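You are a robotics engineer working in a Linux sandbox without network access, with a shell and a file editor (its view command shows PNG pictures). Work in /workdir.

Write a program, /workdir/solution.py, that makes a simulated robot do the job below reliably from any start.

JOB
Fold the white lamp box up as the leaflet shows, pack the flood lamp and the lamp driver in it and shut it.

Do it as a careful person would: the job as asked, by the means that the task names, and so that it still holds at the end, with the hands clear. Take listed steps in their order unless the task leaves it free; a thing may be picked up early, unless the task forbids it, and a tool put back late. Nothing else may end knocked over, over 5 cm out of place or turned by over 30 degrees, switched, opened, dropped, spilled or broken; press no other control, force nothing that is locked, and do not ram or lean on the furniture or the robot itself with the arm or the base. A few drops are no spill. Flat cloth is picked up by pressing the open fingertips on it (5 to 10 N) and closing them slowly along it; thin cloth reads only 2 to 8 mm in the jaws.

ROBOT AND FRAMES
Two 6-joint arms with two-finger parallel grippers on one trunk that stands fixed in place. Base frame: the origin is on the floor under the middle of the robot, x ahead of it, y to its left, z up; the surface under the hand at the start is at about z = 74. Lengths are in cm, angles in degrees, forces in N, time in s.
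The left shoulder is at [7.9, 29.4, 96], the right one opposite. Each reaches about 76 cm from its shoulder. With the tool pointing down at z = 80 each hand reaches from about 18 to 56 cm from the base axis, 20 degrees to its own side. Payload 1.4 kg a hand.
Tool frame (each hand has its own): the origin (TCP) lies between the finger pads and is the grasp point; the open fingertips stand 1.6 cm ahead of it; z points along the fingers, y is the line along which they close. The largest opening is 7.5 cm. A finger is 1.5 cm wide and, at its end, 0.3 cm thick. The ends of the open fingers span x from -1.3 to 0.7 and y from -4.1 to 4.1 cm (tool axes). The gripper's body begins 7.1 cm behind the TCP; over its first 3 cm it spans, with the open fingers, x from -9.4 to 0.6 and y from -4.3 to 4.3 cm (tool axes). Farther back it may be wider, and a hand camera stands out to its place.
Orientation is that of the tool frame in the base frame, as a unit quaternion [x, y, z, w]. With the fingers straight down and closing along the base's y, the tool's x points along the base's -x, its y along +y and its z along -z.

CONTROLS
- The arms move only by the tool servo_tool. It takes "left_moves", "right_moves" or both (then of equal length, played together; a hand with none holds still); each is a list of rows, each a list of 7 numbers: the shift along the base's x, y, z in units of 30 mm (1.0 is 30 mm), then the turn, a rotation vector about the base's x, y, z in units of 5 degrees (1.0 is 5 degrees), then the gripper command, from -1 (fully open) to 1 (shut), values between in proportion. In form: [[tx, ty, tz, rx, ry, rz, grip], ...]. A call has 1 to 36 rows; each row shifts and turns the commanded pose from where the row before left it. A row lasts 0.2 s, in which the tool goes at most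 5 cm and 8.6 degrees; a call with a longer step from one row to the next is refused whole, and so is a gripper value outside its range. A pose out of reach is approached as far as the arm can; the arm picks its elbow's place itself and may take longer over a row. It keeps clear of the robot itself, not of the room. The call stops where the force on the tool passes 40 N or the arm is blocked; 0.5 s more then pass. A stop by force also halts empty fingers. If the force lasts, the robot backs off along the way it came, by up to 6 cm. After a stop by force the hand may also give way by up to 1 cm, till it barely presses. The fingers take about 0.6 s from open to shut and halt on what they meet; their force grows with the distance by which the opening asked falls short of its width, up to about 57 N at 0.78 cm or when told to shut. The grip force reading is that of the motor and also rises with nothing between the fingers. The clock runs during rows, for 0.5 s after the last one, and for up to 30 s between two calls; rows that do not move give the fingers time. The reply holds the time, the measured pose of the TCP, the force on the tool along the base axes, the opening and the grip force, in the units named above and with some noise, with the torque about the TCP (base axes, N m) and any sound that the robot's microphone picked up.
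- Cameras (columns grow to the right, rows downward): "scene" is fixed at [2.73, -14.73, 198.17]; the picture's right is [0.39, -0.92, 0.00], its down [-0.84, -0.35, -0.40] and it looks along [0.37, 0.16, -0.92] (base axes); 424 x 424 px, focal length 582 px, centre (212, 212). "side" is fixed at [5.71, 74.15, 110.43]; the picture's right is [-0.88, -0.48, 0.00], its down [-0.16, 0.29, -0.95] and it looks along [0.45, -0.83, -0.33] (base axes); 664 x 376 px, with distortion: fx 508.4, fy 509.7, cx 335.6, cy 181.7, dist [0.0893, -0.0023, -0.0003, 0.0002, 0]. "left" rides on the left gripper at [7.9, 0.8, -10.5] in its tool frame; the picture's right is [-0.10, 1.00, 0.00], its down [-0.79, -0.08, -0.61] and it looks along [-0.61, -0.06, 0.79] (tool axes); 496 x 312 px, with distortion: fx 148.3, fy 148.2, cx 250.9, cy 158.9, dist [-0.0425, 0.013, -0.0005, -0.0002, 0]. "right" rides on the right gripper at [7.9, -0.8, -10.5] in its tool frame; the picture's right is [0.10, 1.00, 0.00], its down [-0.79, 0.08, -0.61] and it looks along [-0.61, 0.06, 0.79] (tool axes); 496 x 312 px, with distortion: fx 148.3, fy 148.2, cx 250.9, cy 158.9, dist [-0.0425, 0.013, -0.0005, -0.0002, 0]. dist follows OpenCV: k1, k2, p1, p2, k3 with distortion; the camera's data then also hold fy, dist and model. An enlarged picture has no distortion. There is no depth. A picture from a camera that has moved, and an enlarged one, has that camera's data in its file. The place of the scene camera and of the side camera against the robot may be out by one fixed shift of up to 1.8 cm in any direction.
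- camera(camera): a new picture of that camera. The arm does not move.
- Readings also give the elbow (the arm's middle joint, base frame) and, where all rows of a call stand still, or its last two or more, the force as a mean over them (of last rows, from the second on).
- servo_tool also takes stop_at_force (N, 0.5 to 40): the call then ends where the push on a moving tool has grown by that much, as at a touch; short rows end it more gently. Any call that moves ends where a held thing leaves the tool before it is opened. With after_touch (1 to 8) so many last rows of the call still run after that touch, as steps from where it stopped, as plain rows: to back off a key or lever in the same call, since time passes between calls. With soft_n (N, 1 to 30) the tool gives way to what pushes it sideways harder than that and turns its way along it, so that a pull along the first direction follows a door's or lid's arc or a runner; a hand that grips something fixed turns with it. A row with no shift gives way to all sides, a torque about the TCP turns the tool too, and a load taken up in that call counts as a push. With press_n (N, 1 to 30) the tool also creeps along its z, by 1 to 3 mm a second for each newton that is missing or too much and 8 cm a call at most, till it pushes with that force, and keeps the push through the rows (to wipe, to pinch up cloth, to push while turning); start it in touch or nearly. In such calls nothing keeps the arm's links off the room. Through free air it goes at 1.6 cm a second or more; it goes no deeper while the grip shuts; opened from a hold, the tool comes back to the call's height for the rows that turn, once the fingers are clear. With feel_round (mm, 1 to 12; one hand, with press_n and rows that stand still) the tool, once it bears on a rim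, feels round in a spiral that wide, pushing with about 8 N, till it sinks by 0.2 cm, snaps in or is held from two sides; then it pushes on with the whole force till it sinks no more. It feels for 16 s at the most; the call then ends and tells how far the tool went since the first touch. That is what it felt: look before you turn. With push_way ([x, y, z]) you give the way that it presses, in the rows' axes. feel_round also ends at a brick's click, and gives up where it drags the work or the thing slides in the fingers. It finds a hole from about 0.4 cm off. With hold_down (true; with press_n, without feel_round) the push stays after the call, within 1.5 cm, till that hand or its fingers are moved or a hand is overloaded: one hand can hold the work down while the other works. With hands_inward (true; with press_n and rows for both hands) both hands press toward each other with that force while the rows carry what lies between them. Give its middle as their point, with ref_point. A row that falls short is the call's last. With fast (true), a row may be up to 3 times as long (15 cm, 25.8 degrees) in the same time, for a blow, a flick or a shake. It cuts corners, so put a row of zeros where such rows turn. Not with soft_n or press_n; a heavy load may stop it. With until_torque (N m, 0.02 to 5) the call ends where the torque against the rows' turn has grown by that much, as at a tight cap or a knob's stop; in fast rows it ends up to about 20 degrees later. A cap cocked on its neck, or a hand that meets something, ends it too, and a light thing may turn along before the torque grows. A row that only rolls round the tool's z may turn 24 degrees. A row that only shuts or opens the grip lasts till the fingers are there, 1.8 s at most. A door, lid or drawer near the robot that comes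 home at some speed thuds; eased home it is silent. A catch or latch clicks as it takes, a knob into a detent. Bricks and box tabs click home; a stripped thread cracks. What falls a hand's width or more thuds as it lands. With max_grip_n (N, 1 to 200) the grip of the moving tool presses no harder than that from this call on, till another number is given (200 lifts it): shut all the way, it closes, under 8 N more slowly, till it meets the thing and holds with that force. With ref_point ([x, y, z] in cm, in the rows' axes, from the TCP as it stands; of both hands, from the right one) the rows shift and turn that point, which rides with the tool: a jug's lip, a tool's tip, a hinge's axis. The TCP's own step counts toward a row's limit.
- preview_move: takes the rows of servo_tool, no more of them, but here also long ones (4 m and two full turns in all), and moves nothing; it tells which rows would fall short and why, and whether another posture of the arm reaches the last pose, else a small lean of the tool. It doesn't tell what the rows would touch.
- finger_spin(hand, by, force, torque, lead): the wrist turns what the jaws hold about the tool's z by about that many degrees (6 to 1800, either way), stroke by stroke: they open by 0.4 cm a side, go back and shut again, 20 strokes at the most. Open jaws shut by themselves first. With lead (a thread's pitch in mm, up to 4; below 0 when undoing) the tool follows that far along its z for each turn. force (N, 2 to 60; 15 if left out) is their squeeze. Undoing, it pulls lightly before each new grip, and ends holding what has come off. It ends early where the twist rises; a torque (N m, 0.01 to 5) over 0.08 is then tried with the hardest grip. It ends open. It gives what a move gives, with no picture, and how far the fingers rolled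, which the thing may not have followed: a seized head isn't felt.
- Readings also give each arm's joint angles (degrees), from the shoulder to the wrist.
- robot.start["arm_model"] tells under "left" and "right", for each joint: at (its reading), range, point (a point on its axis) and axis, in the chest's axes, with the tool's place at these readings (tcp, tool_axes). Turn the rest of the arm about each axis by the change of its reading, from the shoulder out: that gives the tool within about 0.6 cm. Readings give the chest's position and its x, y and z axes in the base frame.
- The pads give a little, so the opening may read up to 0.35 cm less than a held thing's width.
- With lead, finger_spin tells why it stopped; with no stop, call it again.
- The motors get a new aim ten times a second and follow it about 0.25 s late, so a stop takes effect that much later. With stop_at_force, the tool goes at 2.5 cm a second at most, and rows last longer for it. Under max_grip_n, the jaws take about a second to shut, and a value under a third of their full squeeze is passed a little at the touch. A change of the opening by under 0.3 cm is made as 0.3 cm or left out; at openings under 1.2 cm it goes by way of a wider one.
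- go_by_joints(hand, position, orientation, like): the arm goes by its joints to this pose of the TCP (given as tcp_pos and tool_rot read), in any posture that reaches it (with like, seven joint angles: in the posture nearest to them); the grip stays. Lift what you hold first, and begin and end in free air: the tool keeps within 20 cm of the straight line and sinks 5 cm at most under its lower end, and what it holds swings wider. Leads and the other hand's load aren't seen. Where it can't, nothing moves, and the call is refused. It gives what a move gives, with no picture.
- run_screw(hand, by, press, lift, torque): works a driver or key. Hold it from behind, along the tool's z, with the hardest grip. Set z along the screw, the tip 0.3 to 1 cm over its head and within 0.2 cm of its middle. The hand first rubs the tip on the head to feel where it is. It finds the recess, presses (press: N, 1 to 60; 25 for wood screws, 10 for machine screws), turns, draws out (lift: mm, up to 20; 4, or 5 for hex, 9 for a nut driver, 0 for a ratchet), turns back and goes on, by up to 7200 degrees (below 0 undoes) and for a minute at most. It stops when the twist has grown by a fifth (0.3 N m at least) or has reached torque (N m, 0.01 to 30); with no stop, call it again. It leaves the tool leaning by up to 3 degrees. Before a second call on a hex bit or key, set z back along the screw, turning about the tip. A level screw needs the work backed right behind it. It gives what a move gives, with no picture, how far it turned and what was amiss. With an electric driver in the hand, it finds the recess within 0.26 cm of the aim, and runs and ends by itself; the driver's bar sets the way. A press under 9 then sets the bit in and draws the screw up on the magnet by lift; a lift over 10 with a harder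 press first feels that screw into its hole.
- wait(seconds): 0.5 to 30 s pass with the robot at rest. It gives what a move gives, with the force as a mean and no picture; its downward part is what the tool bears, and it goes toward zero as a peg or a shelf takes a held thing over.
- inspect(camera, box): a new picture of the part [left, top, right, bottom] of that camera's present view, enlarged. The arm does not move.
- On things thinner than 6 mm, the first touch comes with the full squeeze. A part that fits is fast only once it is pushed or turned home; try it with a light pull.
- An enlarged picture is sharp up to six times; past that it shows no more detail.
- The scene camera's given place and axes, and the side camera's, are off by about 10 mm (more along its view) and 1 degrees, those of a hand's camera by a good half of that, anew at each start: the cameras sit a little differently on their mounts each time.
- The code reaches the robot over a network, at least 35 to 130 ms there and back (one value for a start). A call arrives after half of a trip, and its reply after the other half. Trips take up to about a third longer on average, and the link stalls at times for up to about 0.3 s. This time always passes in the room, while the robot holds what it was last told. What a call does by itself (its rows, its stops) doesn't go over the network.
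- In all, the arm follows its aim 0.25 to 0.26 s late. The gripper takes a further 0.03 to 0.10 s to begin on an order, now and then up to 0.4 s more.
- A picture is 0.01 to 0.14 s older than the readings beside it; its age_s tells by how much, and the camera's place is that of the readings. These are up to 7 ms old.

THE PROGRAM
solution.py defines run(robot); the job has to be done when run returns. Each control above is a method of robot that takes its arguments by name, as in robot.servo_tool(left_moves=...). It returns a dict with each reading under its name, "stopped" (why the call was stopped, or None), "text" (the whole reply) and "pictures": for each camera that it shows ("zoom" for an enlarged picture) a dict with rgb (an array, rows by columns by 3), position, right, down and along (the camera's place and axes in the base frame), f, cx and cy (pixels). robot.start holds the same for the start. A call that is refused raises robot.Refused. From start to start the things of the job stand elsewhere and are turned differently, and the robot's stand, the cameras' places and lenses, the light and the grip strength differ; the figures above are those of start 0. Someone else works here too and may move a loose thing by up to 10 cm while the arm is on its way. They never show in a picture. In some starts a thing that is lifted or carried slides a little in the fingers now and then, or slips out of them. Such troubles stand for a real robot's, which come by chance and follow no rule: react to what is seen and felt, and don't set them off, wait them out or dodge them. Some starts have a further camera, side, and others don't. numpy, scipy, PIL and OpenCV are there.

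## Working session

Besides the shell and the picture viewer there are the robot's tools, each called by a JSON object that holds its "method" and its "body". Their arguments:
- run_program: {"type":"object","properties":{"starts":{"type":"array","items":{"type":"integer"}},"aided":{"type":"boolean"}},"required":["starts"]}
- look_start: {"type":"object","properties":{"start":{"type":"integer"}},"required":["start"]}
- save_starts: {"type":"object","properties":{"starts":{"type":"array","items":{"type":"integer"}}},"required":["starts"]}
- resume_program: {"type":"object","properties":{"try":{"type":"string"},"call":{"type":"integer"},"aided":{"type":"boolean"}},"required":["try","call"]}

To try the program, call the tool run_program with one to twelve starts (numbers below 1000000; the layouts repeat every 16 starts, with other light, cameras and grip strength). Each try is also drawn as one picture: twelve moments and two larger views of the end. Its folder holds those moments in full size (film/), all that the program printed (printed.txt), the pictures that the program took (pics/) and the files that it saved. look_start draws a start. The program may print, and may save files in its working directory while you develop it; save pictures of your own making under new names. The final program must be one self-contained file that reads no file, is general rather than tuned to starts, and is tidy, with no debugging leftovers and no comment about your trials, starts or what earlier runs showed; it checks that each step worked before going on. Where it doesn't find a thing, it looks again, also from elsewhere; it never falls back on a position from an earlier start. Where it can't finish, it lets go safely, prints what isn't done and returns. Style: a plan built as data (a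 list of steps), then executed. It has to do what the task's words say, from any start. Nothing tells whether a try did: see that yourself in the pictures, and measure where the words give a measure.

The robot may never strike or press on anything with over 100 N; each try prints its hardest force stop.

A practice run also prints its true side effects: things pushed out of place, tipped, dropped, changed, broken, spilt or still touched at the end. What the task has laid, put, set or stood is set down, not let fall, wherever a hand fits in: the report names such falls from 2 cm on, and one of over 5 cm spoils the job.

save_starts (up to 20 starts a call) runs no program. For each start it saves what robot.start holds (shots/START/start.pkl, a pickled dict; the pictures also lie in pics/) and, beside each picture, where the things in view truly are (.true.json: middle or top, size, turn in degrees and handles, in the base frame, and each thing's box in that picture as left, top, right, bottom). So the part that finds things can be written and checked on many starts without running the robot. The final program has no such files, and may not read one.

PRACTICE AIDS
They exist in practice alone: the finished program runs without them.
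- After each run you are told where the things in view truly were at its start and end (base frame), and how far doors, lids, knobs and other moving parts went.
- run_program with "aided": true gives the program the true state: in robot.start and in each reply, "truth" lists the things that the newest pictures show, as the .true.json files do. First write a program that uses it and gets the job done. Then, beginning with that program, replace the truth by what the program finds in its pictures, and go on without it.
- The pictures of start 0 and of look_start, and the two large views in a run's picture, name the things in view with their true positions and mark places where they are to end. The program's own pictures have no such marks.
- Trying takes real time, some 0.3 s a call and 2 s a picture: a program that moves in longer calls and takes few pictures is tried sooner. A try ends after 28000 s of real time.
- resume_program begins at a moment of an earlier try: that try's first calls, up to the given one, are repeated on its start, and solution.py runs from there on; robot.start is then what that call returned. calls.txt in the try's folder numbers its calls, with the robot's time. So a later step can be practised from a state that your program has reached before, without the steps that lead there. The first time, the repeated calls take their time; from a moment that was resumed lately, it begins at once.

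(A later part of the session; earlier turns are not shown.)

{"method": "run_program", "body": {"starts": [248,249,250,251,252,253,254,255,256,257,258,259], "aided": true}}

```text
start 248: the program ran to its end; ended at 762 s after 388 calls; force stops 1, the hardest at 40 N; side effects: none; picture: runs/081_start248/film.png
truly, at the start (base frame, cm): white lamp box middle [33.7, -17.4, 74.1], turned 57.0 degrees; flood lamp middle [47.3, 19.3, 75.2], turned -116.0 degrees; white lamp box inside top [33.3, -17.2, 74.2], turned 57.0 degrees; lamp driver middle [44.1, -36.4, 74.9], turned 110.0 degrees; white lamp box left front ear middle [34.5, -30.6, 74.1], turned to -0.0 degrees (shut 90.0, open 0.0); white lamp box left outer wall middle [27.2, -27.2, 74.1], turned to -0.0 degrees (shut 90.0, open 0.0); white lamp box left wall top middle [25.4, -29.9, 74.1], turned to -0.0 degrees (shut 90.0, open 0.0); red plug middle [37.2, 49.6, 74.6], turned -90.0 degrees; white lamp box left inner wall middle [23.6, -32.7, 74.1], turned to -0.0 degrees (shut 90.0, open 0.0); white lamp box front wall middle [40.5, -21.9, 74.1], turned to 0.0 degrees (shut 90.0, open 0.0); red lead middle [27.9, 51.9, 74.3]; red plug middle [37.2, 54.3, 74.6], turned -90.0 degrees; white lamp box left back ear middle [21.1, -21.8, 74.1], turned to 0.0 degrees (shut 90.0, open 0.0); white lamp box back wall middle [26.8, -12.9, 74.1], turned to -0.0 degrees (shut 90.0, open 0.0); white lamp box right front ear middle [46.2, -13.0, 74.1], turned to -0.0 degrees (shut 90.0, open 0.0); white lamp box right outer wall middle [40.1, -7.6, 74.1], turned to -0.0 degrees (shut 90.0, open 0.0)
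truly, at the end (base frame, cm): white lamp box middle [38.4, 0.5, 74.1], turned -89.0 degrees; flood lamp middle [38.1, 2.9, 75.4], turned -92.0 degrees; lamp driver middle [38.4, -3.5, 75.1], turned -179.0 degrees; white lamp box left wall top middle [38.2, 8.9, 80.3], turned to 91.6 degrees (shut 90.0, open 0.0); white lamp box right wall top middle [38.5, -7.9, 80.3], turned to 92.9 degrees (shut 90.0, open 0.0); white lamp box left front ear middle [35.3, 8.8, 77.1], turned to 89.5 degrees (shut 90.0, open 0.0); white lamp box left outer wall middle [38.2, 9.1, 77.2], turned to 89.6 degrees (shut 90.0, open 0.0); white lamp box left lid wing middle [38.3, 8.3, 77.8], turned to 89.4 degrees (shut 90.0, open 0.0); white lamp box left inner wall middle [38.2, 8.6, 77.3], turned to 87.7 degrees (shut 90.0, open 0.0); white lamp box right outer wall middle [38.5, -8.1, 77.2], turned to 89.6 degrees (shut 90.0, open 0.0); white lamp box right lid wing middle [38.5, -7.3, 77.8], turned to 89.1 degrees (shut 90.0, open 0.0); white lamp box right inner wall middle [38.5, -7.6, 77.3], turned to 86.4 degrees (shut 90.0, open 0.0); white lamp box left back ear middle [41.1, 8.9, 77.0], turned to 89.5 degrees (shut 90.0, open 0.0); white lamp box right back ear middle [41.3, -7.8, 77.0], turned to 89.5 degrees (shut 90.0, open 0.0); white lamp box lid middle [38.4, 0.5, 80.1], turned to 91.2 degrees (shut 90.0, open 0.0); white lamp box front wall middle [33.2, 0.4, 77.2], turned to 89.2 degrees (shut 90.0, open 0.0)
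truly, parts that move: white lamp box left front ear turns from 90 (shut) to 0 (open) degrees: -0 at the start, -26.3 to 172 on the way, 89.5 at the end; white lamp box left outer wall turns from 90 (shut) to 0 (open) degrees: -0 at the start, -0 to 90.5 on the way, 89.6 at the end; white lamp box left wall top turns from 90 (shut) to 0 (open) degrees: -0 at the start, -0.3 to 100.6 on the way, 91.6 at the end; white lamp box left inner wall turns from 90 (shut) to 0 (open) degrees: -0 at the start, -0.1 to 106.7 on the way, 87.7 at the end; white lamp box front wall turns from 90 (shut) to 0 (open) degrees: 0 at the start, -0.1 to 152 on the way, 89.2 at the end; white lamp box left back ear turns from 90 (shut) to 0 (open) degrees: 0 at the start, -32.4 to 165.6 on the way, 89.5 at the end; white lamp box back wall turns from 90 (shut) to 0 (open) degrees: -0 at the start, -0 to 154.1 on the way, 91.2 at the end; white lamp box right front ear turns from 90 (shut) to 0 (open) degrees: -0 at the start, -26.3 to 164.1 on the way, 89.4 at the end

start 249: the program ran to its end; ended at 673 s after 350 calls; force stops 0; side effects: none; picture: runs/081_start249/film.png
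truly, at the start (base frame, cm): white lamp box middle [35.3, -16.3, 74.1], turned -21.0 degrees; flood lamp middle [30.5, 33.3, 75.2], turned 168.0 degrees; white lamp box inside top [35.4, -15.9, 74.2], turned -21.0 degrees; lamp driver middle [45.9, -33.2, 74.9], turned 118.0 degrees; white lamp box front wall middle [32.3, -23.9, 74.1], turned to 0.0 degrees (shut 90.0, open 0.0); white lamp box left lid wing middle [31.9, 2.6, 74.1], turned to 0.0 degrees (shut 90.0, open 0.0); white lamp box left front ear middle [22.5, -19.9, 74.1], turned to -0.0 degrees (shut 90.0, open 0.0); white lamp box left back ear middle [28.4, -4.9, 74.1], turned to 0.0 degrees (shut 90.0, open 0.0); white lamp box right front ear middle [42.2, -27.6, 74.1], turned to -0.0 degrees (shut 90.0, open 0.0); white lamp box left outer wall middle [24.4, -12.0, 74.1], turned to -0.0 degrees (shut 90.0, open 0.0); white lamp box right outer wall middle [46.2, -20.6, 74.1], turned to -0.0 degrees (shut 90.0, open 0.0); white lamp box back wall middle [38.3, -8.6, 74.1], turned to -0.0 degrees (shut 90.0, open 0.0); white lamp box lid middle [41.2, -1.1, 74.1], turned to -0.0 degrees (shut 90.0, open 0.0); white lamp box left wall top middle [21.3, -10.8, 74.1], turned to -0.0 degrees (shut 90.0, open 0.0); white lamp box left inner wall middle [18.3, -9.6, 74.1], turned to -0.0 degrees (shut 90.0, open 0.0); white lamp box right wall top middle [49.3, -21.8, 74.1], turned to -0.0 degrees (shut 90.0, open 0.0)
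truly, at the end (base frame, cm): white lamp box middle [40.2, 0.7, 74.1], turned -89.0 degrees; flood lamp middle [39.5, 3.0, 75.4], turned 89.0 degrees; white lamp box inside top [40.6, 0.7, 74.2], turned -89.0 degrees; lamp driver middle [39.3, -3.0, 75.1], turned -178.0 degrees; white lamp box left wall top middle [40.0, 9.1, 80.3], turned to 94.8 degrees (shut 90.0, open 0.0); white lamp box right wall top middle [40.4, -7.7, 80.3], turned to 92.2 degrees (shut 90.0, open 0.0); white lamp box left front ear middle [37.1, 9.0, 77.1], turned to 89.5 degrees (shut 90.0, open 0.0); white lamp box right front ear middle [37.5, -7.7, 77.1], turned to 89.5 degrees (shut 90.0, open 0.0); white lamp box left outer wall middle [40.0, 9.3, 77.2], turned to 89.6 degrees (shut 90.0, open 0.0); white lamp box left lid wing middle [40.0, 8.5, 77.8], turned to 89.2 degrees (shut 90.0, open 0.0); white lamp box left inner wall middle [40.0, 8.8, 77.2], turned to 84.6 degrees (shut 90.0, open 0.0); white lamp box right outer wall middle [40.4, -7.9, 77.2], turned to 89.6 degrees (shut 90.0, open 0.0); white lamp box right lid wing middle [40.4, -7.0, 77.8], turned to 90.0 degrees (shut 90.0, open 0.0); white lamp box right inner wall middle [40.4, -7.4, 77.3], turned to 87.1 degrees (shut 90.0, open 0.0); white lamp box left back ear middle [42.8, 9.1, 77.0], turned to 89.5 degrees (shut 90.0, open 0.0); white lamp box right back ear middle [43.2, -7.6, 77.0], turned to 89.5 degrees (shut 90.0, open 0.0)
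truly, parts that move: white lamp box front wall turns from 90 (shut) to 0 (open) degrees: 0 at the start, 0 to 151.8 on the way, 89.2 at the end; white lamp box left lid wing turns from 90 (shut) to 0 (open) degrees: 0 at the start, -0.1 to 163.3 on the way, 89.2 at the end; white lamp box left front ear turns from 90 (shut) to 0 (open) degrees: -0 at the start, -25.7 to 172 on the way, 89.5 at the end; white lamp box left back ear turns from 90 (shut) to 0 (open) degrees: 0 at the start, -28.2 to 164.5 on the way, 89.5 at the end; white lamp box right front ear turns from 90 (shut) to 0 (open) degrees: -0 at the start, -25.7 to 169.8 on the way, 89.5 at the end; white lamp box left outer wall turns from 90 (shut) to 0 (open) degrees: -0 at the start, -0.1 to 90.4 on the way, 89.6 at the end; white lamp box right outer wall turns from 90 (shut) to 0 (open) degrees: -0 at the start, -0.1 to 90.5 on the way, 89.6 at the end; white lamp box back wall turns from 90 (shut) to 0 (open) degrees: -0 at the start, -0 to 153.2 on the way, 91.2 at the end

start 250: the program ran to its end; ended at 703 s after 360 calls; force stops 1, the hardest at 40 N; side effects: none; picture: runs/081_start250/film.png
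truly, at the start (base frame, cm): white lamp box middle [24.9, -7.2, 74.1], turned -111.0 degrees; flood lamp middle [37.7, 33.8, 75.2], turned 85.0 degrees; white lamp box inside top [25.3, -7.3, 74.2], turned -111.0 degrees; lamp driver middle [44.5, -26.8, 74.9], turned 81.0 degrees; white lamp box right lid wing middle [36.5, -22.5, 74.1], turned to 0.0 degrees (shut 90.0, open 0.0); white lamp box left inner wall middle [31.5, 9.9, 74.1], turned to -0.0 degrees (shut 90.0, open 0.0); white lamp box right back ear middle [28.5, -20.0, 74.1], turned to 0.0 degrees (shut 90.0, open 0.0); white lamp box left wall top middle [30.3, 6.8, 74.1], turned to -0.0 degrees (shut 90.0, open 0.0); white lamp box lid middle [40.1, -13.1, 74.1], turned to -0.0 degrees (shut 90.0, open 0.0); white lamp box left outer wall middle [29.1, 3.7, 74.1], turned to -0.0 degrees (shut 90.0, open 0.0); white lamp box tuck flap middle [47.3, -15.9, 74.1], turned to -0.0 degrees (shut 90.0, open 0.0); white lamp box left front ear middle [21.2, 5.6, 74.1], turned to -0.0 degrees (shut 90.0, open 0.0); white lamp box back wall middle [32.5, -10.2, 74.1], turned to -0.0 degrees (shut 90.0, open 0.0); white lamp box left back ear middle [36.2, -0.2, 74.1], turned to 0.0 degrees (shut 90.0, open 0.0); white lamp box right outer wall middle [20.6, -18.1, 74.1], turned to -0.0 degrees (shut 90.0, open 0.0); white lamp box right wall top middle [19.4, -21.2, 74.1], turned to -0.0 degrees (shut 90.0, open 0.0)
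truly, at the end (base frame, cm): white lamp box middle [41.1, -0.6, 74.1], turned -92.0 degrees; flood lamp middle [40.4, 1.4, 75.4], turned 87.0 degrees; white lamp box inside top [41.5, -0.6, 74.2], turned -92.0 degrees; lamp driver middle [40.4, -4.5, 75.1], turned -2.0 degrees; white lamp box right wall top middle [40.8, -9.0, 80.3], turned to 90.4 degrees (shut 90.0, open 0.0); white lamp box right front ear middle [37.9, -8.9, 77.1], turned to 89.4 degrees (shut 90.0, open 0.0); white lamp box left wall top middle [41.3, 7.8, 80.3], turned to 90.7 degrees (shut 90.0, open 0.0); white lamp box right outer wall middle [40.8, -9.2, 77.2], turned to 89.6 degrees (shut 90.0, open 0.0); white lamp box right lid wing middle [40.8, -8.4, 77.8], turned to 89.5 degrees (shut 90.0, open 0.0); white lamp box right inner wall middle [40.8, -8.7, 77.3], turned to 89.0 degrees (shut 90.0, open 0.0); white lamp box left front ear middle [38.4, 7.8, 77.1], turned to 89.4 degrees (shut 90.0, open 0.0); white lamp box left outer wall middle [41.3, 8.0, 77.2], turned to 89.6 degrees (shut 90.0, open 0.0); white lamp box right back ear middle [43.6, -9.0, 77.0], turned to 89.5 degrees (shut 90.0, open 0.0); white lamp box left lid wing middle [41.3, 7.1, 77.8], turned to 90.8 degrees (shut 90.0, open 0.0); white lamp box left inner wall middle [41.3, 7.5, 77.3], turned to 88.6 degrees (shut 90.0, open 0.0); white lamp box left back ear middle [44.1, 7.7, 77.0], turned to 89.5 degrees (shut 90.0, open 0.0)
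truly, parts that move: white lamp box right lid wing turns from 90 (shut) to 0 (open) degrees: 0 at the start, -0.4 to 163.2 on the way, 89.5 at the end; white lamp box left inner wall turns from 90 (shut) to 0 (open) degrees: -0 at the start, -0.1 to 104.8 on the way, 88.6 at the end; white lamp box right back ear turns from 90 (shut) to 0 (open) degrees: 0 at the start, -23.6 to 156.8 on the way, 89.5 at the end; white lamp box left wall top turns from 90 (shut) to 0 (open) degrees: -0 at the start, -0.2 to 100.6 on the way, 90.7 at the end; white lamp box lid turns from 90 (shut) to 0 (open) degrees: -0 at the start, -2 to 91.2 on the way, 91.2 at the end; white lamp box left outer wall turns from 90 (shut) to 0 (open) degrees: -0 at the start, -0 to 90.5 on the way, 89.6 at the end; white lamp box tuck flap turns from 90 (shut) to 0 (open) degrees: -0 at the start, -1.1 to 122.9 on the way, 88.4 at the end; white lamp box left front ear turns from 90 (shut) to 0 (open) degrees: -0 at the start, -27.5 to 168.4 on the way, 89.4 at the end

start 251: the program ran to its end; ended at 766 s after 384 calls; force stops 0; side effects: none; picture: runs/081_start251/film.png
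truly, at the start (base frame, cm): white lamp box middle [35.3, 7.7, 74.1], turned -58.0 degrees; flood lamp middle [22.6, 35.9, 75.2], turned 154.0 degrees; white lamp box inside top [35.6, 7.9, 74.2], turned -58.0 degrees; lamp driver middle [29.8, -20.9, 74.9], turned -42.0 degrees; white lamp box right front ear middle [34.2, -5.6, 74.1], turned to -0.0 degrees (shut 90.0, open 0.0); white lamp box front wall middle [28.4, 3.3, 74.1], turned to 0.0 degrees (shut 90.0, open 0.0); white lamp box left back ear middle [36.4, 20.9, 74.1], turned to 0.0 degrees (shut 90.0, open 0.0); white lamp box left inner wall middle [25.5, 23.1, 74.1], turned to -0.0 degrees (shut 90.0, open 0.0); white lamp box left wall top middle [27.2, 20.3, 74.1], turned to -0.0 degrees (shut 90.0, open 0.0); white lamp box left lid wing middle [43.7, 24.9, 74.1], turned to 0.0 degrees (shut 90.0, open 0.0); white lamp box left outer wall middle [29.0, 17.5, 74.1], turned to -0.0 degrees (shut 90.0, open 0.0); white lamp box right outer wall middle [41.6, -2.2, 74.1], turned to -0.0 degrees (shut 90.0, open 0.0); white lamp box right wall top middle [43.4, -5.0, 74.1], turned to -0.0 degrees (shut 90.0, open 0.0); white lamp box left front ear middle [22.8, 12.3, 74.1], turned to -0.0 degrees (shut 90.0, open 0.0); white lamp box right inner wall middle [45.1, -7.8, 74.1], turned to -0.0 degrees (shut 90.0, open 0.0); white lamp box back wall middle [42.2, 12.1, 74.1], turned to -0.0 degrees (shut 90.0, open 0.0)
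truly, at the end (base frame, cm): white lamp box middle [40.1, 0.4, 74.1], turned -96.0 degrees; flood lamp middle [40.2, 2.6, 75.4], turned 173.0 degrees; white lamp box inside top [40.5, 0.4, 74.2], turned -96.0 degrees; lamp driver middle [39.5, -3.1, 75.1], turned -5.0 degrees; white lamp box left wall top middle [40.9, 8.8, 80.3], turned to 88.1 degrees (shut 90.0, open 0.0); white lamp box right wall top middle [39.2, -7.9, 80.3], turned to 87.9 degrees (shut 90.0, open 0.0); white lamp box left front ear middle [38.0, 9.1, 77.1], turned to 89.5 degrees (shut 90.0, open 0.0); white lamp box left outer wall middle [40.9, 9.0, 77.2], turned to 89.6 degrees (shut 90.0, open 0.0); white lamp box left lid wing middle [40.9, 8.0, 77.8], turned to 92.6 degrees (shut 90.0, open 0.0); white lamp box left inner wall middle [40.9, 8.5, 77.3], turned to 91.2 degrees (shut 90.0, open 0.0); white lamp box right front ear middle [36.3, -7.6, 77.1], turned to 89.5 degrees (shut 90.0, open 0.0); white lamp box right outer wall middle [39.2, -8.1, 77.2], turned to 89.6 degrees (shut 90.0, open 0.0); white lamp box right lid wing middle [39.3, -7.3, 77.8], turned to 89.1 degrees (shut 90.0, open 0.0); white lamp box right inner wall middle [39.2, -7.6, 77.3], turned to 91.4 degrees (shut 90.0, open 0.0); white lamp box left back ear middle [43.7, 8.5, 77.0], turned to 89.5 degrees (shut 90.0, open 0.0); white lamp box right back ear middle [42.0, -8.2, 77.0], turned to 89.5 degrees (shut 90.0, open 0.0)
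truly, parts that move: white lamp box right front ear turns from 90 (shut) to 0 (open) degrees: -0 at the start, -21.7 to 170.5 on the way, 89.5 at the end; white lamp box front wall turns from 90 (shut) to 0 (open) degrees: 0 at the start, -0.1 to 150.4 on the way, 89.2 at the end; white lamp box left back ear turns from 90 (shut) to 0 (open) degrees: 0 at the start, -27.5 to 172 on the way, 89.5 at the end; white lamp box left inner wall turns from 90 (shut) to 0 (open) degrees: -0 at the start, -0 to 109.2 on the way, 91.2 at the end; white lamp box left wall top turns from 90 (shut) to 0 (open) degrees: -0 at the start, -0.4 to 92.2 on the way, 88.1 at the end; white lamp box left lid wing turns from 90 (shut) to 0 (open) degrees: 0 at the start, 0 to 169.3 on the way, 92.6 at the end; white lamp box left outer wall turns from 90 (shut) to 0 (open) degrees: -0 at the start, -0 to 90.5 on the way, 89.6 at the end; white lamp box right outer wall turns from 90 (shut) to 0 (open) degrees: -0 at the start, -0 to 90.4 on the way, 89.6 at the end

start 252: the program ran to its end; ended at 679 s after 363 calls; force stops 1, the hardest at 40 N; side effects: none; picture: runs/081_start252/film.png
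truly, at the start (base frame, cm): white lamp box middle [27.2, -3.7, 74.1], turned -135.0 degrees; flood lamp middle [20.9, 25.4, 75.2], turned -16.0 degrees; white lamp box inside top [27.5, -4.0, 74.2], turned -135.0 degrees; lamp driver middle [24.5, -43.1, 74.9], turned 148.0 degrees; white lamp box right lid wing middle [31.8, -22.3, 74.1], turned to 0.0 degrees (shut 90.0, open 0.0); white lamp box left front ear middle [28.9, 9.5, 74.1], turned to -0.0 degrees (shut 90.0, open 0.0); white lamp box front wall middle [21.4, 2.0, 74.1], turned to 0.0 degrees (shut 90.0, open 0.0); white lamp box lid middle [38.8, -15.1, 74.1], turned to -0.0 degrees (shut 90.0, open 0.0); white lamp box right back ear middle [25.5, -16.9, 74.1], turned to 0.0 degrees (shut 90.0, open 0.0); white lamp box left outer wall middle [35.4, 4.6, 74.1], turned to -0.0 degrees (shut 90.0, open 0.0); white lamp box tuck flap middle [44.3, -20.6, 74.1], turned to -0.0 degrees (shut 90.0, open 0.0); white lamp box left wall top middle [37.8, 7.0, 74.1], turned to -0.0 degrees (shut 90.0, open 0.0); white lamp box back wall middle [33.1, -9.5, 74.1], turned to -0.0 degrees (shut 90.0, open 0.0); white lamp box left inner wall middle [40.1, 9.3, 74.1], turned to -0.0 degrees (shut 90.0, open 0.0); white lamp box left back ear middle [40.4, -1.8, 74.1], turned to 0.0 degrees (shut 90.0, open 0.0); white lamp box right front ear middle [14.1, -5.6, 74.1], turned to -0.0 degrees (shut 90.0, open 0.0)
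truly, at the end (base frame, cm): white lamp box middle [39.5, -0.2, 74.1], turned -90.0 degrees; flood lamp middle [39.2, 2.0, 75.4], turned -8.0 degrees; white lamp box inside top [39.9, -0.2, 74.2], turned -90.0 degrees; lamp driver middle [39.1, -3.9, 75.1], turned 180.0 degrees; white lamp box right wall top middle [39.4, -8.5, 80.3], turned to 93.6 degrees (shut 90.0, open 0.0); white lamp box left wall top middle [39.6, 8.2, 80.3], turned to 94.8 degrees (shut 90.0, open 0.0); white lamp box right front ear middle [36.5, -8.5, 77.1], turned to 89.5 degrees (shut 90.0, open 0.0); white lamp box left front ear middle [36.6, 8.2, 77.1], turned to 89.5 degrees (shut 90.0, open 0.0); white lamp box right outer wall middle [39.4, -8.8, 77.2], turned to 89.6 degrees (shut 90.0, open 0.0); white lamp box right lid wing middle [39.4, -7.9, 77.8], turned to 89.1 degrees (shut 90.0, open 0.0); white lamp box left outer wall middle [39.6, 8.5, 77.2], turned to 89.6 degrees (shut 90.0, open 0.0); white lamp box right inner wall middle [39.4, -8.2, 77.2], turned to 85.7 degrees (shut 90.0, open 0.0); white lamp box left lid wing middle [39.6, 7.6, 77.8], turned to 90.3 degrees (shut 90.0, open 0.0); white lamp box left inner wall middle [39.6, 7.9, 77.2], turned to 84.5 degrees (shut 90.0, open 0.0); white lamp box right back ear middle [42.2, -8.5, 77.0], turned to 89.5 degrees (shut 90.0, open 0.0); white lamp box left back ear middle [42.4, 8.2, 77.0], turned to 89.5 degrees (shut 90.0, open 0.0)
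truly, parts that move: white lamp box right lid wing turns from 90 (shut) to 0 (open) degrees: 0 at the start, -0.4 to 161.6 on the way, 89.1 at the end; white lamp box left front ear turns from 90 (shut) to 0 (open) degrees: -0 at the start, -19.2 to 163.2 on the way, 89.5 at the end; white lamp box front wall turns from 90 (shut) to 0 (open) degrees: 0 at the start, -0.1 to 149.4 on the way, 89.2 at the end; white lamp box lid turns from 90 (shut) to 0 (open) degrees: -0 at the start, -3 to 91.2 on the way, 91.2 at the end; white lamp box right back ear turns from 90 (shut) to 0 (open) degrees: 0 at the start, -28.9 to 155.8 on the way, 89.5 at the end; white lamp box left outer wall turns from 90 (shut) to 0 (open) degrees: -0 at the start, -0 to 90.4 on the way, 89.6 at the end; white lamp box tuck flap turns from 90 (shut) to 0 (open) degrees: -0 at the start, -0 to 120.7 on the way, 88.4 at the end; white lamp box left wall top turns from 90 (shut) to 0 (open) degrees: -0 at the start, -0.5 to 100.7 on the way, 94.8 at the end

start 253: the program ran to its end; ended at 697 s after 357 calls; force stops 1, the hardest at 40 N; side effects: none; picture: runs/081_start253/film.png
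truly, at the start (base frame, cm): white lamp box middle [43.1, -17.1, 74.1], turned -166.0 degrees; flood lamp middle [36.1, 21.7, 75.2], turned 57.0 degrees; white lamp box inside top [43.2, -17.5, 74.2], turned -166.0 degrees; lamp driver middle [56.2, -45.1, 74.9], turned -107.0 degrees; white lamp box right front ear middle [30.9, -11.8, 74.1], turned to -0.0 degrees (shut 90.0, open 0.0); white lamp box right outer wall middle [31.8, -19.9, 74.1], turned to -0.0 degrees (shut 90.0, open 0.0); white lamp box right wall top middle [28.6, -20.7, 74.1], turned to -0.0 degrees (shut 90.0, open 0.0); white lamp box right back ear middle [34.8, -27.4, 74.1], turned to 0.0 degrees (shut 90.0, open 0.0); white lamp box right inner wall middle [25.4, -21.5, 74.1], turned to -0.0 degrees (shut 90.0, open 0.0); white lamp box front wall middle [41.2, -9.2, 74.1], turned to 0.0 degrees (shut 90.0, open 0.0); white lamp box right lid wing middle [37.3, -35.4, 74.1], turned to 0.0 degrees (shut 90.0, open 0.0); white lamp box back wall middle [45.1, -25.1, 74.1], turned to -0.0 degrees (shut 90.0, open 0.0); white lamp box lid middle [47.1, -32.9, 74.1], turned to -0.0 degrees (shut 90.0, open 0.0); white lamp box left front ear middle [51.5, -6.8, 74.1], turned to -0.0 degrees (shut 90.0, open 0.0); white lamp box left back ear middle [55.3, -22.3, 74.1], turned to 0.0 degrees (shut 90.0, open 0.0); white lamp box tuck flap middle [48.9, -40.4, 74.1], turned to -0.0 degrees (shut 90.0, open 0.0)
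truly, at the end (base frame, cm): white lamp box middle [41.7, -0.8, 74.1], turned -90.0 degrees; flood lamp middle [40.7, 1.2, 75.4], turned 89.0 degrees; white lamp box inside top [42.1, -0.8, 74.2], turned -90.0 degrees; lamp driver middle [41.5, -4.5, 75.1], turned -180.0 degrees; white lamp box right wall top middle [41.6, -9.2, 80.3], turned to 93.9 degrees (shut 90.0, open 0.0); white lamp box left wall top middle [41.7, 7.6, 80.3], turned to 92.3 degrees (shut 90.0, open 0.0); white lamp box right front ear middle [38.7, -9.1, 77.1], turned to 89.5 degrees (shut 90.0, open 0.0); white lamp box right outer wall middle [41.6, -9.4, 77.2], turned to 89.6 degrees (shut 90.0, open 0.0); white lamp box left front ear middle [38.8, 7.6, 77.1], turned to 89.5 degrees (shut 90.0, open 0.0); white lamp box right lid wing middle [41.6, -8.5, 77.8], turned to 90.1 degrees (shut 90.0, open 0.0); white lamp box right inner wall middle [41.6, -8.9, 77.2], turned to 85.4 degrees (shut 90.0, open 0.0); white lamp box left outer wall middle [41.7, 7.8, 77.2], turned to 89.6 degrees (shut 90.0, open 0.0); white lamp box left lid wing middle [41.7, 6.9, 77.8], turned to 90.6 degrees (shut 90.0, open 0.0); white lamp box left inner wall middle [41.7, 7.3, 77.3], turned to 87.1 degrees (shut 90.0, open 0.0); white lamp box right back ear middle [44.4, -9.2, 77.0], turned to 89.5 degrees (shut 90.0, open 0.0); white lamp box left back ear middle [44.5, 7.5, 77.0], turned to 89.5 degrees (shut 90.0, open 0.0)
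truly, parts that move: white lamp box right front ear turns from 90 (shut) to 0 (open) degrees: -0 at the start, -30.2 to 172 on the way, 89.5 at the end; white lamp box right outer wall turns from 90 (shut) to 0 (open) degrees: -0 at the start, -0.1 to 91.7 on the way, 89.6 at the end; white lamp box right wall top turns from 90 (shut) to 0 (open) degrees: -0 at the start, -0.1 to 95.9 on the way, 93.9 at the end; white lamp box right back ear turns from 90 (shut) to 0 (open) degrees: 0 at the start, -32.9 to 154 on the way, 89.5 at the end; white lamp box right inner wall turns from 90 (shut) to 0 (open) degrees: -0 at the start, -0 to 108.4 on the way, 85.4 at the end; white lamp box front wall turns from 90 (shut) to 0 (open) degrees: 0 at the start, -0.1 to 153.8 on the way, 89.2 at the end; white lamp box right lid wing turns from 90 (shut) to 0 (open) degrees: 0 at the start, -0.9 to 163.9 on the way, 90.1 at the end; white lamp box back wall turns from 90 (shut) to 0 (open) degrees: -0 at the start, -0 to 154.2 on the way, 91.2 at the end

start 254: the program ran to its end; ended at 741 s after 393 calls; force stops 2, the hardest at 40 N; side effects: none; picture: runs/081_start254/film.png
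truly, at the start (base frame, cm): white lamp box middle [36.7, -0.6, 74.1], turned -124.0 degrees; flood lamp middle [47.8, 21.9, 75.2], turned 70.0 degrees; white lamp box inside top [37.0, -0.8, 74.2], turned -124.0 degrees; lamp driver middle [35.5, -28.2, 74.9], turned 165.0 degrees; white lamp box right outer wall middle [30.2, -10.3, 74.1], turned to -0.0 degrees (shut 90.0, open 0.0); white lamp box right wall top middle [28.3, -13.1, 74.1], turned to -0.0 degrees (shut 90.0, open 0.0); white lamp box right inner wall middle [26.5, -15.8, 74.1], turned to -0.0 degrees (shut 90.0, open 0.0); white lamp box right back ear middle [37.5, -13.9, 74.1], turned to 0.0 degrees (shut 90.0, open 0.0); white lamp box right front ear middle [24.1, -4.9, 74.1], turned to -0.0 degrees (shut 90.0, open 0.0); white lamp box back wall middle [43.5, -5.2, 74.1], turned to -0.0 degrees (shut 90.0, open 0.0); white lamp box front wall middle [29.9, 3.9, 74.1], turned to 0.0 degrees (shut 90.0, open 0.0); white lamp box right lid wing middle [44.7, -18.1, 74.1], turned to 0.0 degrees (shut 90.0, open 0.0); white lamp box lid middle [50.2, -9.6, 74.1], turned to -0.0 degrees (shut 90.0, open 0.0); white lamp box left back ear middle [49.2, 3.7, 74.1], turned to 0.0 degrees (shut 90.0, open 0.0); white lamp box left outer wall middle [43.2, 9.1, 74.1], turned to -0.0 degrees (shut 90.0, open 0.0); white lamp box left front ear middle [35.9, 12.7, 74.1], turned to -0.0 degrees (shut 90.0, open 0.0)
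truly, at the end (base frame, cm): white lamp box middle [38.7, -0.2, 74.1], turned -96.0 degrees; flood lamp middle [38.4, 1.8, 75.4], turned 82.0 degrees; white lamp box inside top [39.1, -0.3, 74.2], turned -96.0 degrees; lamp driver middle [37.7, -3.7, 75.1], turned 175.0 degrees; white lamp box left wall top middle [39.5, 8.1, 80.3], turned to 87.2 degrees (shut 90.0, open 0.0); white lamp box right wall top middle [37.8, -8.5, 80.3], turned to 90.3 degrees (shut 90.0, open 0.0); white lamp box left front ear middle [36.6, 8.4, 77.1], turned to 89.4 degrees (shut 90.0, open 0.0); white lamp box left outer wall middle [39.5, 8.3, 77.2], turned to 89.6 degrees (shut 90.0, open 0.0); white lamp box left lid wing middle [39.5, 7.4, 77.8], turned to 91.9 degrees (shut 90.0, open 0.0); white lamp box left inner wall middle [39.5, 7.8, 77.3], turned to 92.1 degrees (shut 90.0, open 0.0); white lamp box right front ear middle [34.9, -8.2, 77.1], turned to 89.5 degrees (shut 90.0, open 0.0); white lamp box right outer wall middle [37.8, -8.8, 77.2], turned to 89.6 degrees (shut 90.0, open 0.0); white lamp box right lid wing middle [37.9, -7.9, 77.8], turned to 89.4 degrees (shut 90.0, open 0.0); white lamp box right inner wall middle [37.9, -8.3, 77.3], turned to 89.1 degrees (shut 90.0, open 0.0); white lamp box left back ear middle [42.3, 7.8, 77.0], turned to 89.5 degrees (shut 90.0, open 0.0); white lamp box right back ear middle [40.6, -8.8, 77.0], turned to 89.5 degrees (shut 90.0, open 0.0)
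truly, parts that move: white lamp box right outer wall turns from 90 (shut) to 0 (open) degrees: -0 at the start, -0.2 to 90.5 on the way, 89.6 at the end; white lamp box right wall top turns from 90 (shut) to 0 (open) degrees: -0 at the start, -0 to 94 on the way, 90.3 at the end; white lamp box right inner wall turns from 90 (shut) to 0 (open) degrees: -0 at the start, -0 to 111.5 on the way, 89.1 at the end; white lamp box right back ear turns from 90 (shut) to 0 (open) degrees: 0 at the start, -31.9 to 156.5 on the way, 89.5 at the end; white lamp box right front ear turns from 90 (shut) to 0 (open) degrees: -0 at the start, -31.2 to 170.3 on the way, 89.5 at the end; white lamp box back wall turns from 90 (shut) to 0 (open) degrees: -0 at the start, -0 to 153.9 on the way, 91.2 at the end; white lamp box front wall turns from 90 (shut) to 0 (open) degrees: 0 at the start, -0.1 to 154.1 on the way, 89.2 at the end; white lamp box right lid wing turns from 90 (shut) to 0 (open) degrees: 0 at the start, 0 to 162.1 on the way, 89.4 at the end

start 255: the program ran to its end; ended at 726 s after 361 calls; force stops 1, the hardest at 40 N; side effects: none; picture: runs/081_start255/film.png
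truly, at the start (base frame, cm): white lamp box middle [36.9, -1.8, 74.1], turned -116.0 degrees; flood lamp middle [42.6, 28.4, 75.2], turned -130.0 degrees; white lamp box inside top [37.3, -1.9, 74.2], turned -116.0 degrees; lamp driver middle [55.9, -32.1, 74.9], turned -120.0 degrees; white lamp box right outer wall middle [31.7, -12.2, 74.1], turned to -0.0 degrees (shut 90.0, open 0.0); white lamp box right wall top middle [30.2, -15.2, 74.1], turned to -0.0 degrees (shut 90.0, open 0.0); white lamp box right front ear middle [25.0, -7.7, 74.1], turned to -0.0 degrees (shut 90.0, open 0.0); white lamp box right inner wall middle [28.8, -18.1, 74.1], turned to -0.0 degrees (shut 90.0, open 0.0); white lamp box right back ear middle [39.4, -14.8, 74.1], turned to 0.0 degrees (shut 90.0, open 0.0); white lamp box front wall middle [29.6, 1.9, 74.1], turned to 0.0 degrees (shut 90.0, open 0.0); white lamp box left front ear middle [34.5, 11.3, 74.1], turned to -0.0 degrees (shut 90.0, open 0.0); white lamp box back wall middle [44.3, -5.4, 74.1], turned to -0.0 degrees (shut 90.0, open 0.0); white lamp box right lid wing middle [47.1, -18.1, 74.1], turned to 0.0 degrees (shut 90.0, open 0.0); white lamp box left outer wall middle [42.2, 8.7, 74.1], turned to -0.0 degrees (shut 90.0, open 0.0); white lamp box left wall top middle [43.6, 11.7, 74.1], turned to -0.0 degrees (shut 90.0, open 0.0); white lamp box lid middle [51.5, -9.0, 74.1], turned to -0.0 degrees (shut 90.0, open 0.0)
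truly, at the end (base frame, cm): white lamp box middle [38.5, 0.0, 74.1], turned -89.0 degrees; flood lamp middle [37.9, 2.4, 75.4], turned -89.0 degrees; white lamp box inside top [38.9, 0.0, 74.2], turned -89.0 degrees; lamp driver middle [38.4, -3.4, 75.1], turned -179.0 degrees; white lamp box left wall top middle [38.4, 8.4, 80.3], turned to 90.5 degrees (shut 90.0, open 0.0); white lamp box right wall top middle [38.6, -8.4, 80.3], turned to 89.1 degrees (shut 90.0, open 0.0); white lamp box left front ear middle [35.5, 8.3, 77.1], turned to 89.5 degrees (shut 90.0, open 0.0); white lamp box left outer wall middle [38.4, 8.6, 77.2], turned to 89.6 degrees (shut 90.0, open 0.0); white lamp box right front ear middle [35.7, -8.4, 77.1], turned to 89.4 degrees (shut 90.0, open 0.0); white lamp box left lid wing middle [38.4, 7.8, 77.8], turned to 89.1 degrees (shut 90.0, open 0.0); white lamp box left inner wall middle [38.4, 8.1, 77.3], turned to 88.8 degrees (shut 90.0, open 0.0); white lamp box right outer wall middle [38.6, -8.6, 77.2], turned to 89.6 degrees (shut 90.0, open 0.0); white lamp box right lid wing middle [38.6, -7.8, 77.8], turned to 89.1 degrees (shut 90.0, open 0.0); white lamp box right inner wall middle [38.6, -8.1, 77.3], turned to 90.3 degrees (shut 90.0, open 0.0); white lamp box left back ear middle [41.2, 8.4, 77.0], turned to 89.5 degrees (shut 90.0, open 0.0); white lamp box right back ear middle [41.4, -8.3, 77.0], turned to 89.5 degrees (shut 90.0, open 0.0)
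truly, parts that move: white lamp box right outer wall turns from 90 (shut) to 0 (open) degrees: -0 at the start, -0 to 90.6 on the way, 89.6 at the end; white lamp box right wall top turns from 90 (shut) to 0 (open) degrees: -0 at the start, -0 to 93.5 on the way, 89.1 at the end; white lamp box right front ear turns from 90 (shut) to 0 (open) degrees: -0 at the start, -23.8 to 166.5 on the way, 89.4 at the end; white lamp box right inner wall turns from 90 (shut) to 0 (open) degrees: -0 at the start, -0 to 109.8 on the way, 90.3 at the end; white lamp box right back ear turns from 90 (shut) to 0 (open) degrees: 0 at the start, -30.5 to 153.4 on the way, 89.5 at the end; white lamp box front wall turns from 90 (shut) to 0 (open) degrees: 0 at the start, 0 to 151.1 on the way, 89.4 at the end; white lamp box left front ear turns from 90 (shut) to 0 (open) degrees: -0 at the start, -23.8 to 166.1 on the way, 89.5 at the end; white lamp box back wall turns from 90 (shut) to 0 (open) degrees: -0 at the start, -0.1 to 153.7 on the way, 91 at the end

start 256: the program ran to its end; ended at 790 s after 378 calls; force stops 0; side effects: none; picture: runs/081_start256/film.png
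truly, at the start (base frame, cm): white lamp box middle [44.1, 5.0, 74.1], turned -27.0 degrees; flood lamp middle [42.2, 34.8, 75.2], turned 115.0 degrees; white lamp box inside top [44.3, 5.4, 74.2], turned -27.0 degrees; lamp driver middle [49.5, -24.1, 74.9], turned 42.0 degrees; red lead middle [32.9, 66.9, 74.3]; red plug middle [42.1, 64.7, 74.6], turned -90.0 degrees; red plug middle [42.1, 69.3, 74.6], turned -90.0 degrees; white lamp box left front ear middle [31.1, 2.6, 74.1], turned to -0.0 degrees (shut 90.0, open 0.0); white lamp box front wall middle [40.5, -2.3, 74.1], turned to 0.0 degrees (shut 90.0, open 0.0); white lamp box left outer wall middle [33.7, 10.3, 74.1], turned to -0.0 degrees (shut 90.0, open 0.0); white lamp box left wall top middle [30.7, 11.8, 74.1], turned to -0.0 degrees (shut 90.0, open 0.0); white lamp box left inner wall middle [27.8, 13.2, 74.1], turned to -0.0 degrees (shut 90.0, open 0.0); white lamp box right front ear middle [50.0, -6.9, 74.1], turned to -0.0 degrees (shut 90.0, open 0.0); white lamp box left back ear middle [38.3, 17.0, 74.1], turned to 0.0 degrees (shut 90.0, open 0.0); white lamp box back wall middle [47.8, 12.4, 74.1], turned to -0.0 degrees (shut 90.0, open 0.0); white lamp box right outer wall middle [54.6, -0.2, 74.1], turned to -0.0 degrees (shut 90.0, open 0.0)
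truly, at the end (base frame, cm): white lamp box middle [40.6, 0.0, 74.1], turned -91.0 degrees; flood lamp middle [40.5, 1.9, 75.4], turned 177.0 degrees; white lamp box inside top [41.0, 0.0, 74.2], turned -91.0 degrees; lamp driver middle [40.1, -3.7, 75.1], turned -1.0 degrees; white lamp box right wall top middle [40.5, -8.4, 80.3], turned to 90.6 degrees (shut 90.0, open 0.0); white lamp box left wall top middle [40.7, 8.3, 80.3], turned to 89.1 degrees (shut 90.0, open 0.0); white lamp box right front ear middle [37.5, -8.3, 77.1], turned to 89.5 degrees (shut 90.0, open 0.0); white lamp box left front ear middle [37.8, 8.4, 77.1], turned to 89.5 degrees (shut 90.0, open 0.0); white lamp box right outer wall middle [40.5, -8.6, 77.2], turned to 89.6 degrees (shut 90.0, open 0.0); white lamp box left outer wall middle [40.7, 8.6, 77.2], turned to 89.6 degrees (shut 90.0, open 0.0); white lamp box right lid wing middle [40.5, -7.8, 77.8], turned to 89.1 degrees (shut 90.0, open 0.0); white lamp box right inner wall middle [40.5, -8.1, 77.3], turned to 88.7 degrees (shut 90.0, open 0.0); white lamp box left lid wing middle [40.7, 7.7, 77.8], turned to 89.8 degrees (shut 90.0, open 0.0); white lamp box left inner wall middle [40.7, 8.1, 77.3], turned to 90.2 degrees (shut 90.0, open 0.0); white lamp box right back ear middle [43.3, -8.4, 77.0], turned to 89.5 degrees (shut 90.0, open 0.0); white lamp box left back ear middle [43.5, 8.3, 77.0], turned to 89.5 degrees (shut 90.0, open 0.0)
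truly, parts that move: white lamp box left front ear turns from 90 (shut) to 0 (open) degrees: -0 at the start, -27.5 to 170.4 on the way, 89.5 at the end; white lamp box front wall turns from 90 (shut) to 0 (open) degrees: 0 at the start, 0 to 153.1 on the way, 89.2 at the end; white lamp box left outer wall turns from 90 (shut) to 0 (open) degrees: -0 at the start, -0 to 90.5 on the way, 89.6 at the end; white lamp box left wall top turns from 90 (shut) to 0 (open) degrees: -0 at the start, -0.7 to 92.9 on the way, 89.1 at the end; white lamp box left inner wall turns from 90 (shut) to 0 (open) degrees: -0 at the start, -0 to 107.2 on the way, 90.2 at the end; white lamp box right front ear turns from 90 (shut) to 0 (open) degrees: -0 at the start, -27.5 to 166.3 on the way, 89.5 at the end; white lamp box left back ear turns from 90 (shut) to 0 (open) degrees: 0 at the start, -27.5 to 172 on the way, 89.5 at the end; white lamp box back wall turns from 90 (shut) to 0 (open) degrees: -0 at the start, -0 to 152.6 on the way, 91.2 at the end

start 257: the program ran to its end; ended at 713 s after 371 calls; force stops 0; side effects: none; picture: runs/081_start257/film.png
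truly, at the start (base frame, cm): white lamp box middle [42.6, -12.1, 74.1], turned -43.0 degrees; flood lamp middle [54.2, 28.6, 75.2], turned 172.0 degrees; white lamp box inside top [42.9, -11.8, 74.2], turned -43.0 degrees; lamp driver middle [54.9, -35.1, 74.9], turned -62.0 degrees; white lamp box front wall middle [37.0, -18.1, 74.1], turned to 0.0 degrees (shut 90.0, open 0.0); white lamp box left front ear middle [29.4, -10.7, 74.1], turned to -0.0 degrees (shut 90.0, open 0.0); white lamp box right front ear middle [44.8, -25.2, 74.1], turned to -0.0 degrees (shut 90.0, open 0.0); white lamp box left outer wall middle [34.1, -4.1, 74.1], turned to -0.0 degrees (shut 90.0, open 0.0); white lamp box right outer wall middle [51.1, -20.2, 74.1], turned to -0.0 degrees (shut 90.0, open 0.0); white lamp box left wall top middle [31.7, -1.8, 74.1], turned to -0.0 degrees (shut 90.0, open 0.0); white lamp box right wall top middle [53.6, -22.5, 74.1], turned to -0.0 degrees (shut 90.0, open 0.0); white lamp box back wall middle [48.3, -6.2, 74.1], turned to -0.0 degrees (shut 90.0, open 0.0); white lamp box left inner wall middle [29.4, 0.4, 74.1], turned to -0.0 degrees (shut 90.0, open 0.0); white lamp box right inner wall middle [55.9, -24.7, 74.1], turned to -0.0 degrees (shut 90.0, open 0.0); white lamp box left back ear middle [40.5, 1.0, 74.1], turned to 0.0 degrees (shut 90.0, open 0.0); white lamp box right back ear middle [55.8, -13.6, 74.1], turned to 0.0 degrees (shut 90.0, open 0.0)
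truly, at the end (base frame, cm): white lamp box middle [37.9, 1.2, 74.1], turned -91.0 degrees; flood lamp middle [37.6, 4.0, 75.4], turned 174.0 degrees; white lamp box inside top [38.3, 1.2, 74.2], turned -91.0 degrees; lamp driver middle [37.4, -2.4, 75.1], turned -1.0 degrees; white lamp box left wall top middle [38.1, 9.6, 80.3], turned to 94.6 degrees (shut 90.0, open 0.0); white lamp box right wall top middle [37.7, -7.1, 80.3], turned to 92.2 degrees (shut 90.0, open 0.0); white lamp box left front ear middle [35.2, 9.7, 77.1], turned to 89.5 degrees (shut 90.0, open 0.0); white lamp box left outer wall middle [38.1, 9.8, 77.2], turned to 89.6 degrees (shut 90.0, open 0.0); white lamp box left lid wing middle [38.1, 9.0, 77.8], turned to 89.1 degrees (shut 90.0, open 0.0); white lamp box left inner wall middle [38.1, 9.3, 77.2], turned to 84.7 degrees (shut 90.0, open 0.0); white lamp box right front ear middle [34.8, -7.0, 77.1], turned to 89.5 degrees (shut 90.0, open 0.0); white lamp box right outer wall middle [37.7, -7.4, 77.2], turned to 89.6 degrees (shut 90.0, open 0.0); white lamp box right lid wing middle [37.7, -6.5, 77.8], turned to 89.1 degrees (shut 90.0, open 0.0); white lamp box right inner wall middle [37.7, -6.8, 77.3], turned to 87.1 degrees (shut 90.0, open 0.0); white lamp box left back ear middle [40.9, 9.5, 77.0], turned to 89.5 degrees (shut 90.0, open 0.0); white lamp box right back ear middle [40.5, -7.2, 77.0], turned to 89.5 degrees (shut 90.0, open 0.0)
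truly, parts that move: white lamp box front wall turns from 90 (shut) to 0 (open) degrees: 0 at the start, 0 to 153.5 on the way, 89.2 at the end; white lamp box left front ear turns from 90 (shut) to 0 (open) degrees: -0 at the start, -28.2 to 172 on the way, 89.5 at the end; white lamp box right front ear turns from 90 (shut) to 0 (open) degrees: -0 at the start, -28.2 to 165.5 on the way, 89.5 at the end; white lamp box left outer wall turns from 90 (shut) to 0 (open) degrees: -0 at the start, -0.1 to 90.5 on the way, 89.6 at the end; white lamp box right outer wall turns from 90 (shut) to 0 (open) degrees: -0 at the start, -0.1 to 90.4 on the way, 89.6 at the end; white lamp box left wall top turns from 90 (shut) to 0 (open) degrees: -0 at the start, -0.1 to 100.7 on the way, 94.6 at the end; white lamp box right wall top turns from 90 (shut) to 0 (open) degrees: -0 at the start, -0.1 to 93.9 on the way, 92.2 at the end; white lamp box back wall turns from 90 (shut) to 0 (open) degrees: -0 at the start, -0.1 to 153.2 on the way, 91.2 at the end

start 258: the program ran to its end; ended at 731 s after 360 calls; force stops 1, the hardest at 40 N; side effects: none; picture: runs/081_start258/film.png
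truly, at the start (base frame, cm): white lamp box middle [36.3, -2.1, 74.1], turned -51.0 degrees; flood lamp middle [41.8, 35.8, 75.2], turned 142.0 degrees; white lamp box inside top [36.6, -1.8, 74.2], turned -51.0 degrees; lamp driver middle [49.4, -25.0, 74.9], turned -168.0 degrees; white lamp box left wall top middle [26.8, 9.5, 74.1], turned to -0.0 degrees (shut 90.0, open 0.0); white lamp box left back ear middle [35.8, 11.2, 74.1], turned to 0.0 degrees (shut 90.0, open 0.0); white lamp box left outer wall middle [28.9, 6.9, 74.1], turned to -0.0 degrees (shut 90.0, open 0.0); white lamp box left inner wall middle [24.7, 12.0, 74.1], turned to -0.0 degrees (shut 90.0, open 0.0); white lamp box left lid wing middle [42.5, 16.1, 74.1], turned to 0.0 degrees (shut 90.0, open 0.0); white lamp box left front ear middle [23.4, 1.0, 74.1], turned to -0.0 degrees (shut 90.0, open 0.0); white lamp box back wall middle [42.6, 3.1, 74.1], turned to -0.0 degrees (shut 90.0, open 0.0); white lamp box lid middle [48.9, 8.2, 74.1], turned to -0.0 degrees (shut 90.0, open 0.0); white lamp box front wall middle [30.0, -7.3, 74.1], turned to 0.0 degrees (shut 90.0, open 0.0); white lamp box tuck flap middle [54.9, 13.2, 74.1], turned to -0.0 degrees (shut 90.0, open 0.0); white lamp box right back ear middle [49.2, -5.2, 74.1], turned to 0.0 degrees (shut 90.0, open 0.0); white lamp box right outer wall middle [43.7, -11.1, 74.1], turned to -0.0 degrees (shut 90.0, open 0.0)
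truly, at the end (base frame, cm): white lamp box middle [39.8, -0.1, 74.1], turned -92.0 degrees; flood lamp middle [39.3, 2.3, 75.4], turned 176.0 degrees; white lamp box inside top [40.2, -0.1, 74.2], turned -92.0 degrees; lamp driver middle [39.5, -4.2, 75.1], turned 179.0 degrees; white lamp box right wall top middle [39.5, -8.5, 80.3], turned to 94.0 degrees (shut 90.0, open 0.0); white lamp box left wall top middle [40.0, 8.2, 80.3], turned to 93.7 degrees (shut 90.0, open 0.0); white lamp box right front ear middle [36.6, -8.4, 77.1], turned to 89.6 degrees (shut 90.0, open 0.0); white lamp box left front ear middle [37.1, 8.3, 77.1], turned to 89.5 degrees (shut 90.0, open 0.0); white lamp box right outer wall middle [39.5, -8.7, 77.2], turned to 89.6 degrees (shut 90.0, open 0.0); white lamp box right lid wing middle [39.6, -7.9, 77.8], turned to 89.4 degrees (shut 90.0, open 0.0); white lamp box right inner wall middle [39.5, -8.2, 77.2], turned to 85.3 degrees (shut 90.0, open 0.0); white lamp box left outer wall middle [40.0, 8.5, 77.2], turned to 89.6 degrees (shut 90.0, open 0.0); white lamp box left lid wing middle [40.0, 7.6, 77.8], turned to 90.5 degrees (shut 90.0, open 0.0); white lamp box left inner wall middle [40.0, 8.0, 77.2], turned to 85.7 degrees (shut 90.0, open 0.0); white lamp box right back ear middle [42.3, -8.6, 77.0], turned to 89.5 degrees (shut 90.0, open 0.0); white lamp box left back ear middle [42.8, 8.1, 77.0], turned to 89.5 degrees (shut 90.0, open 0.0)
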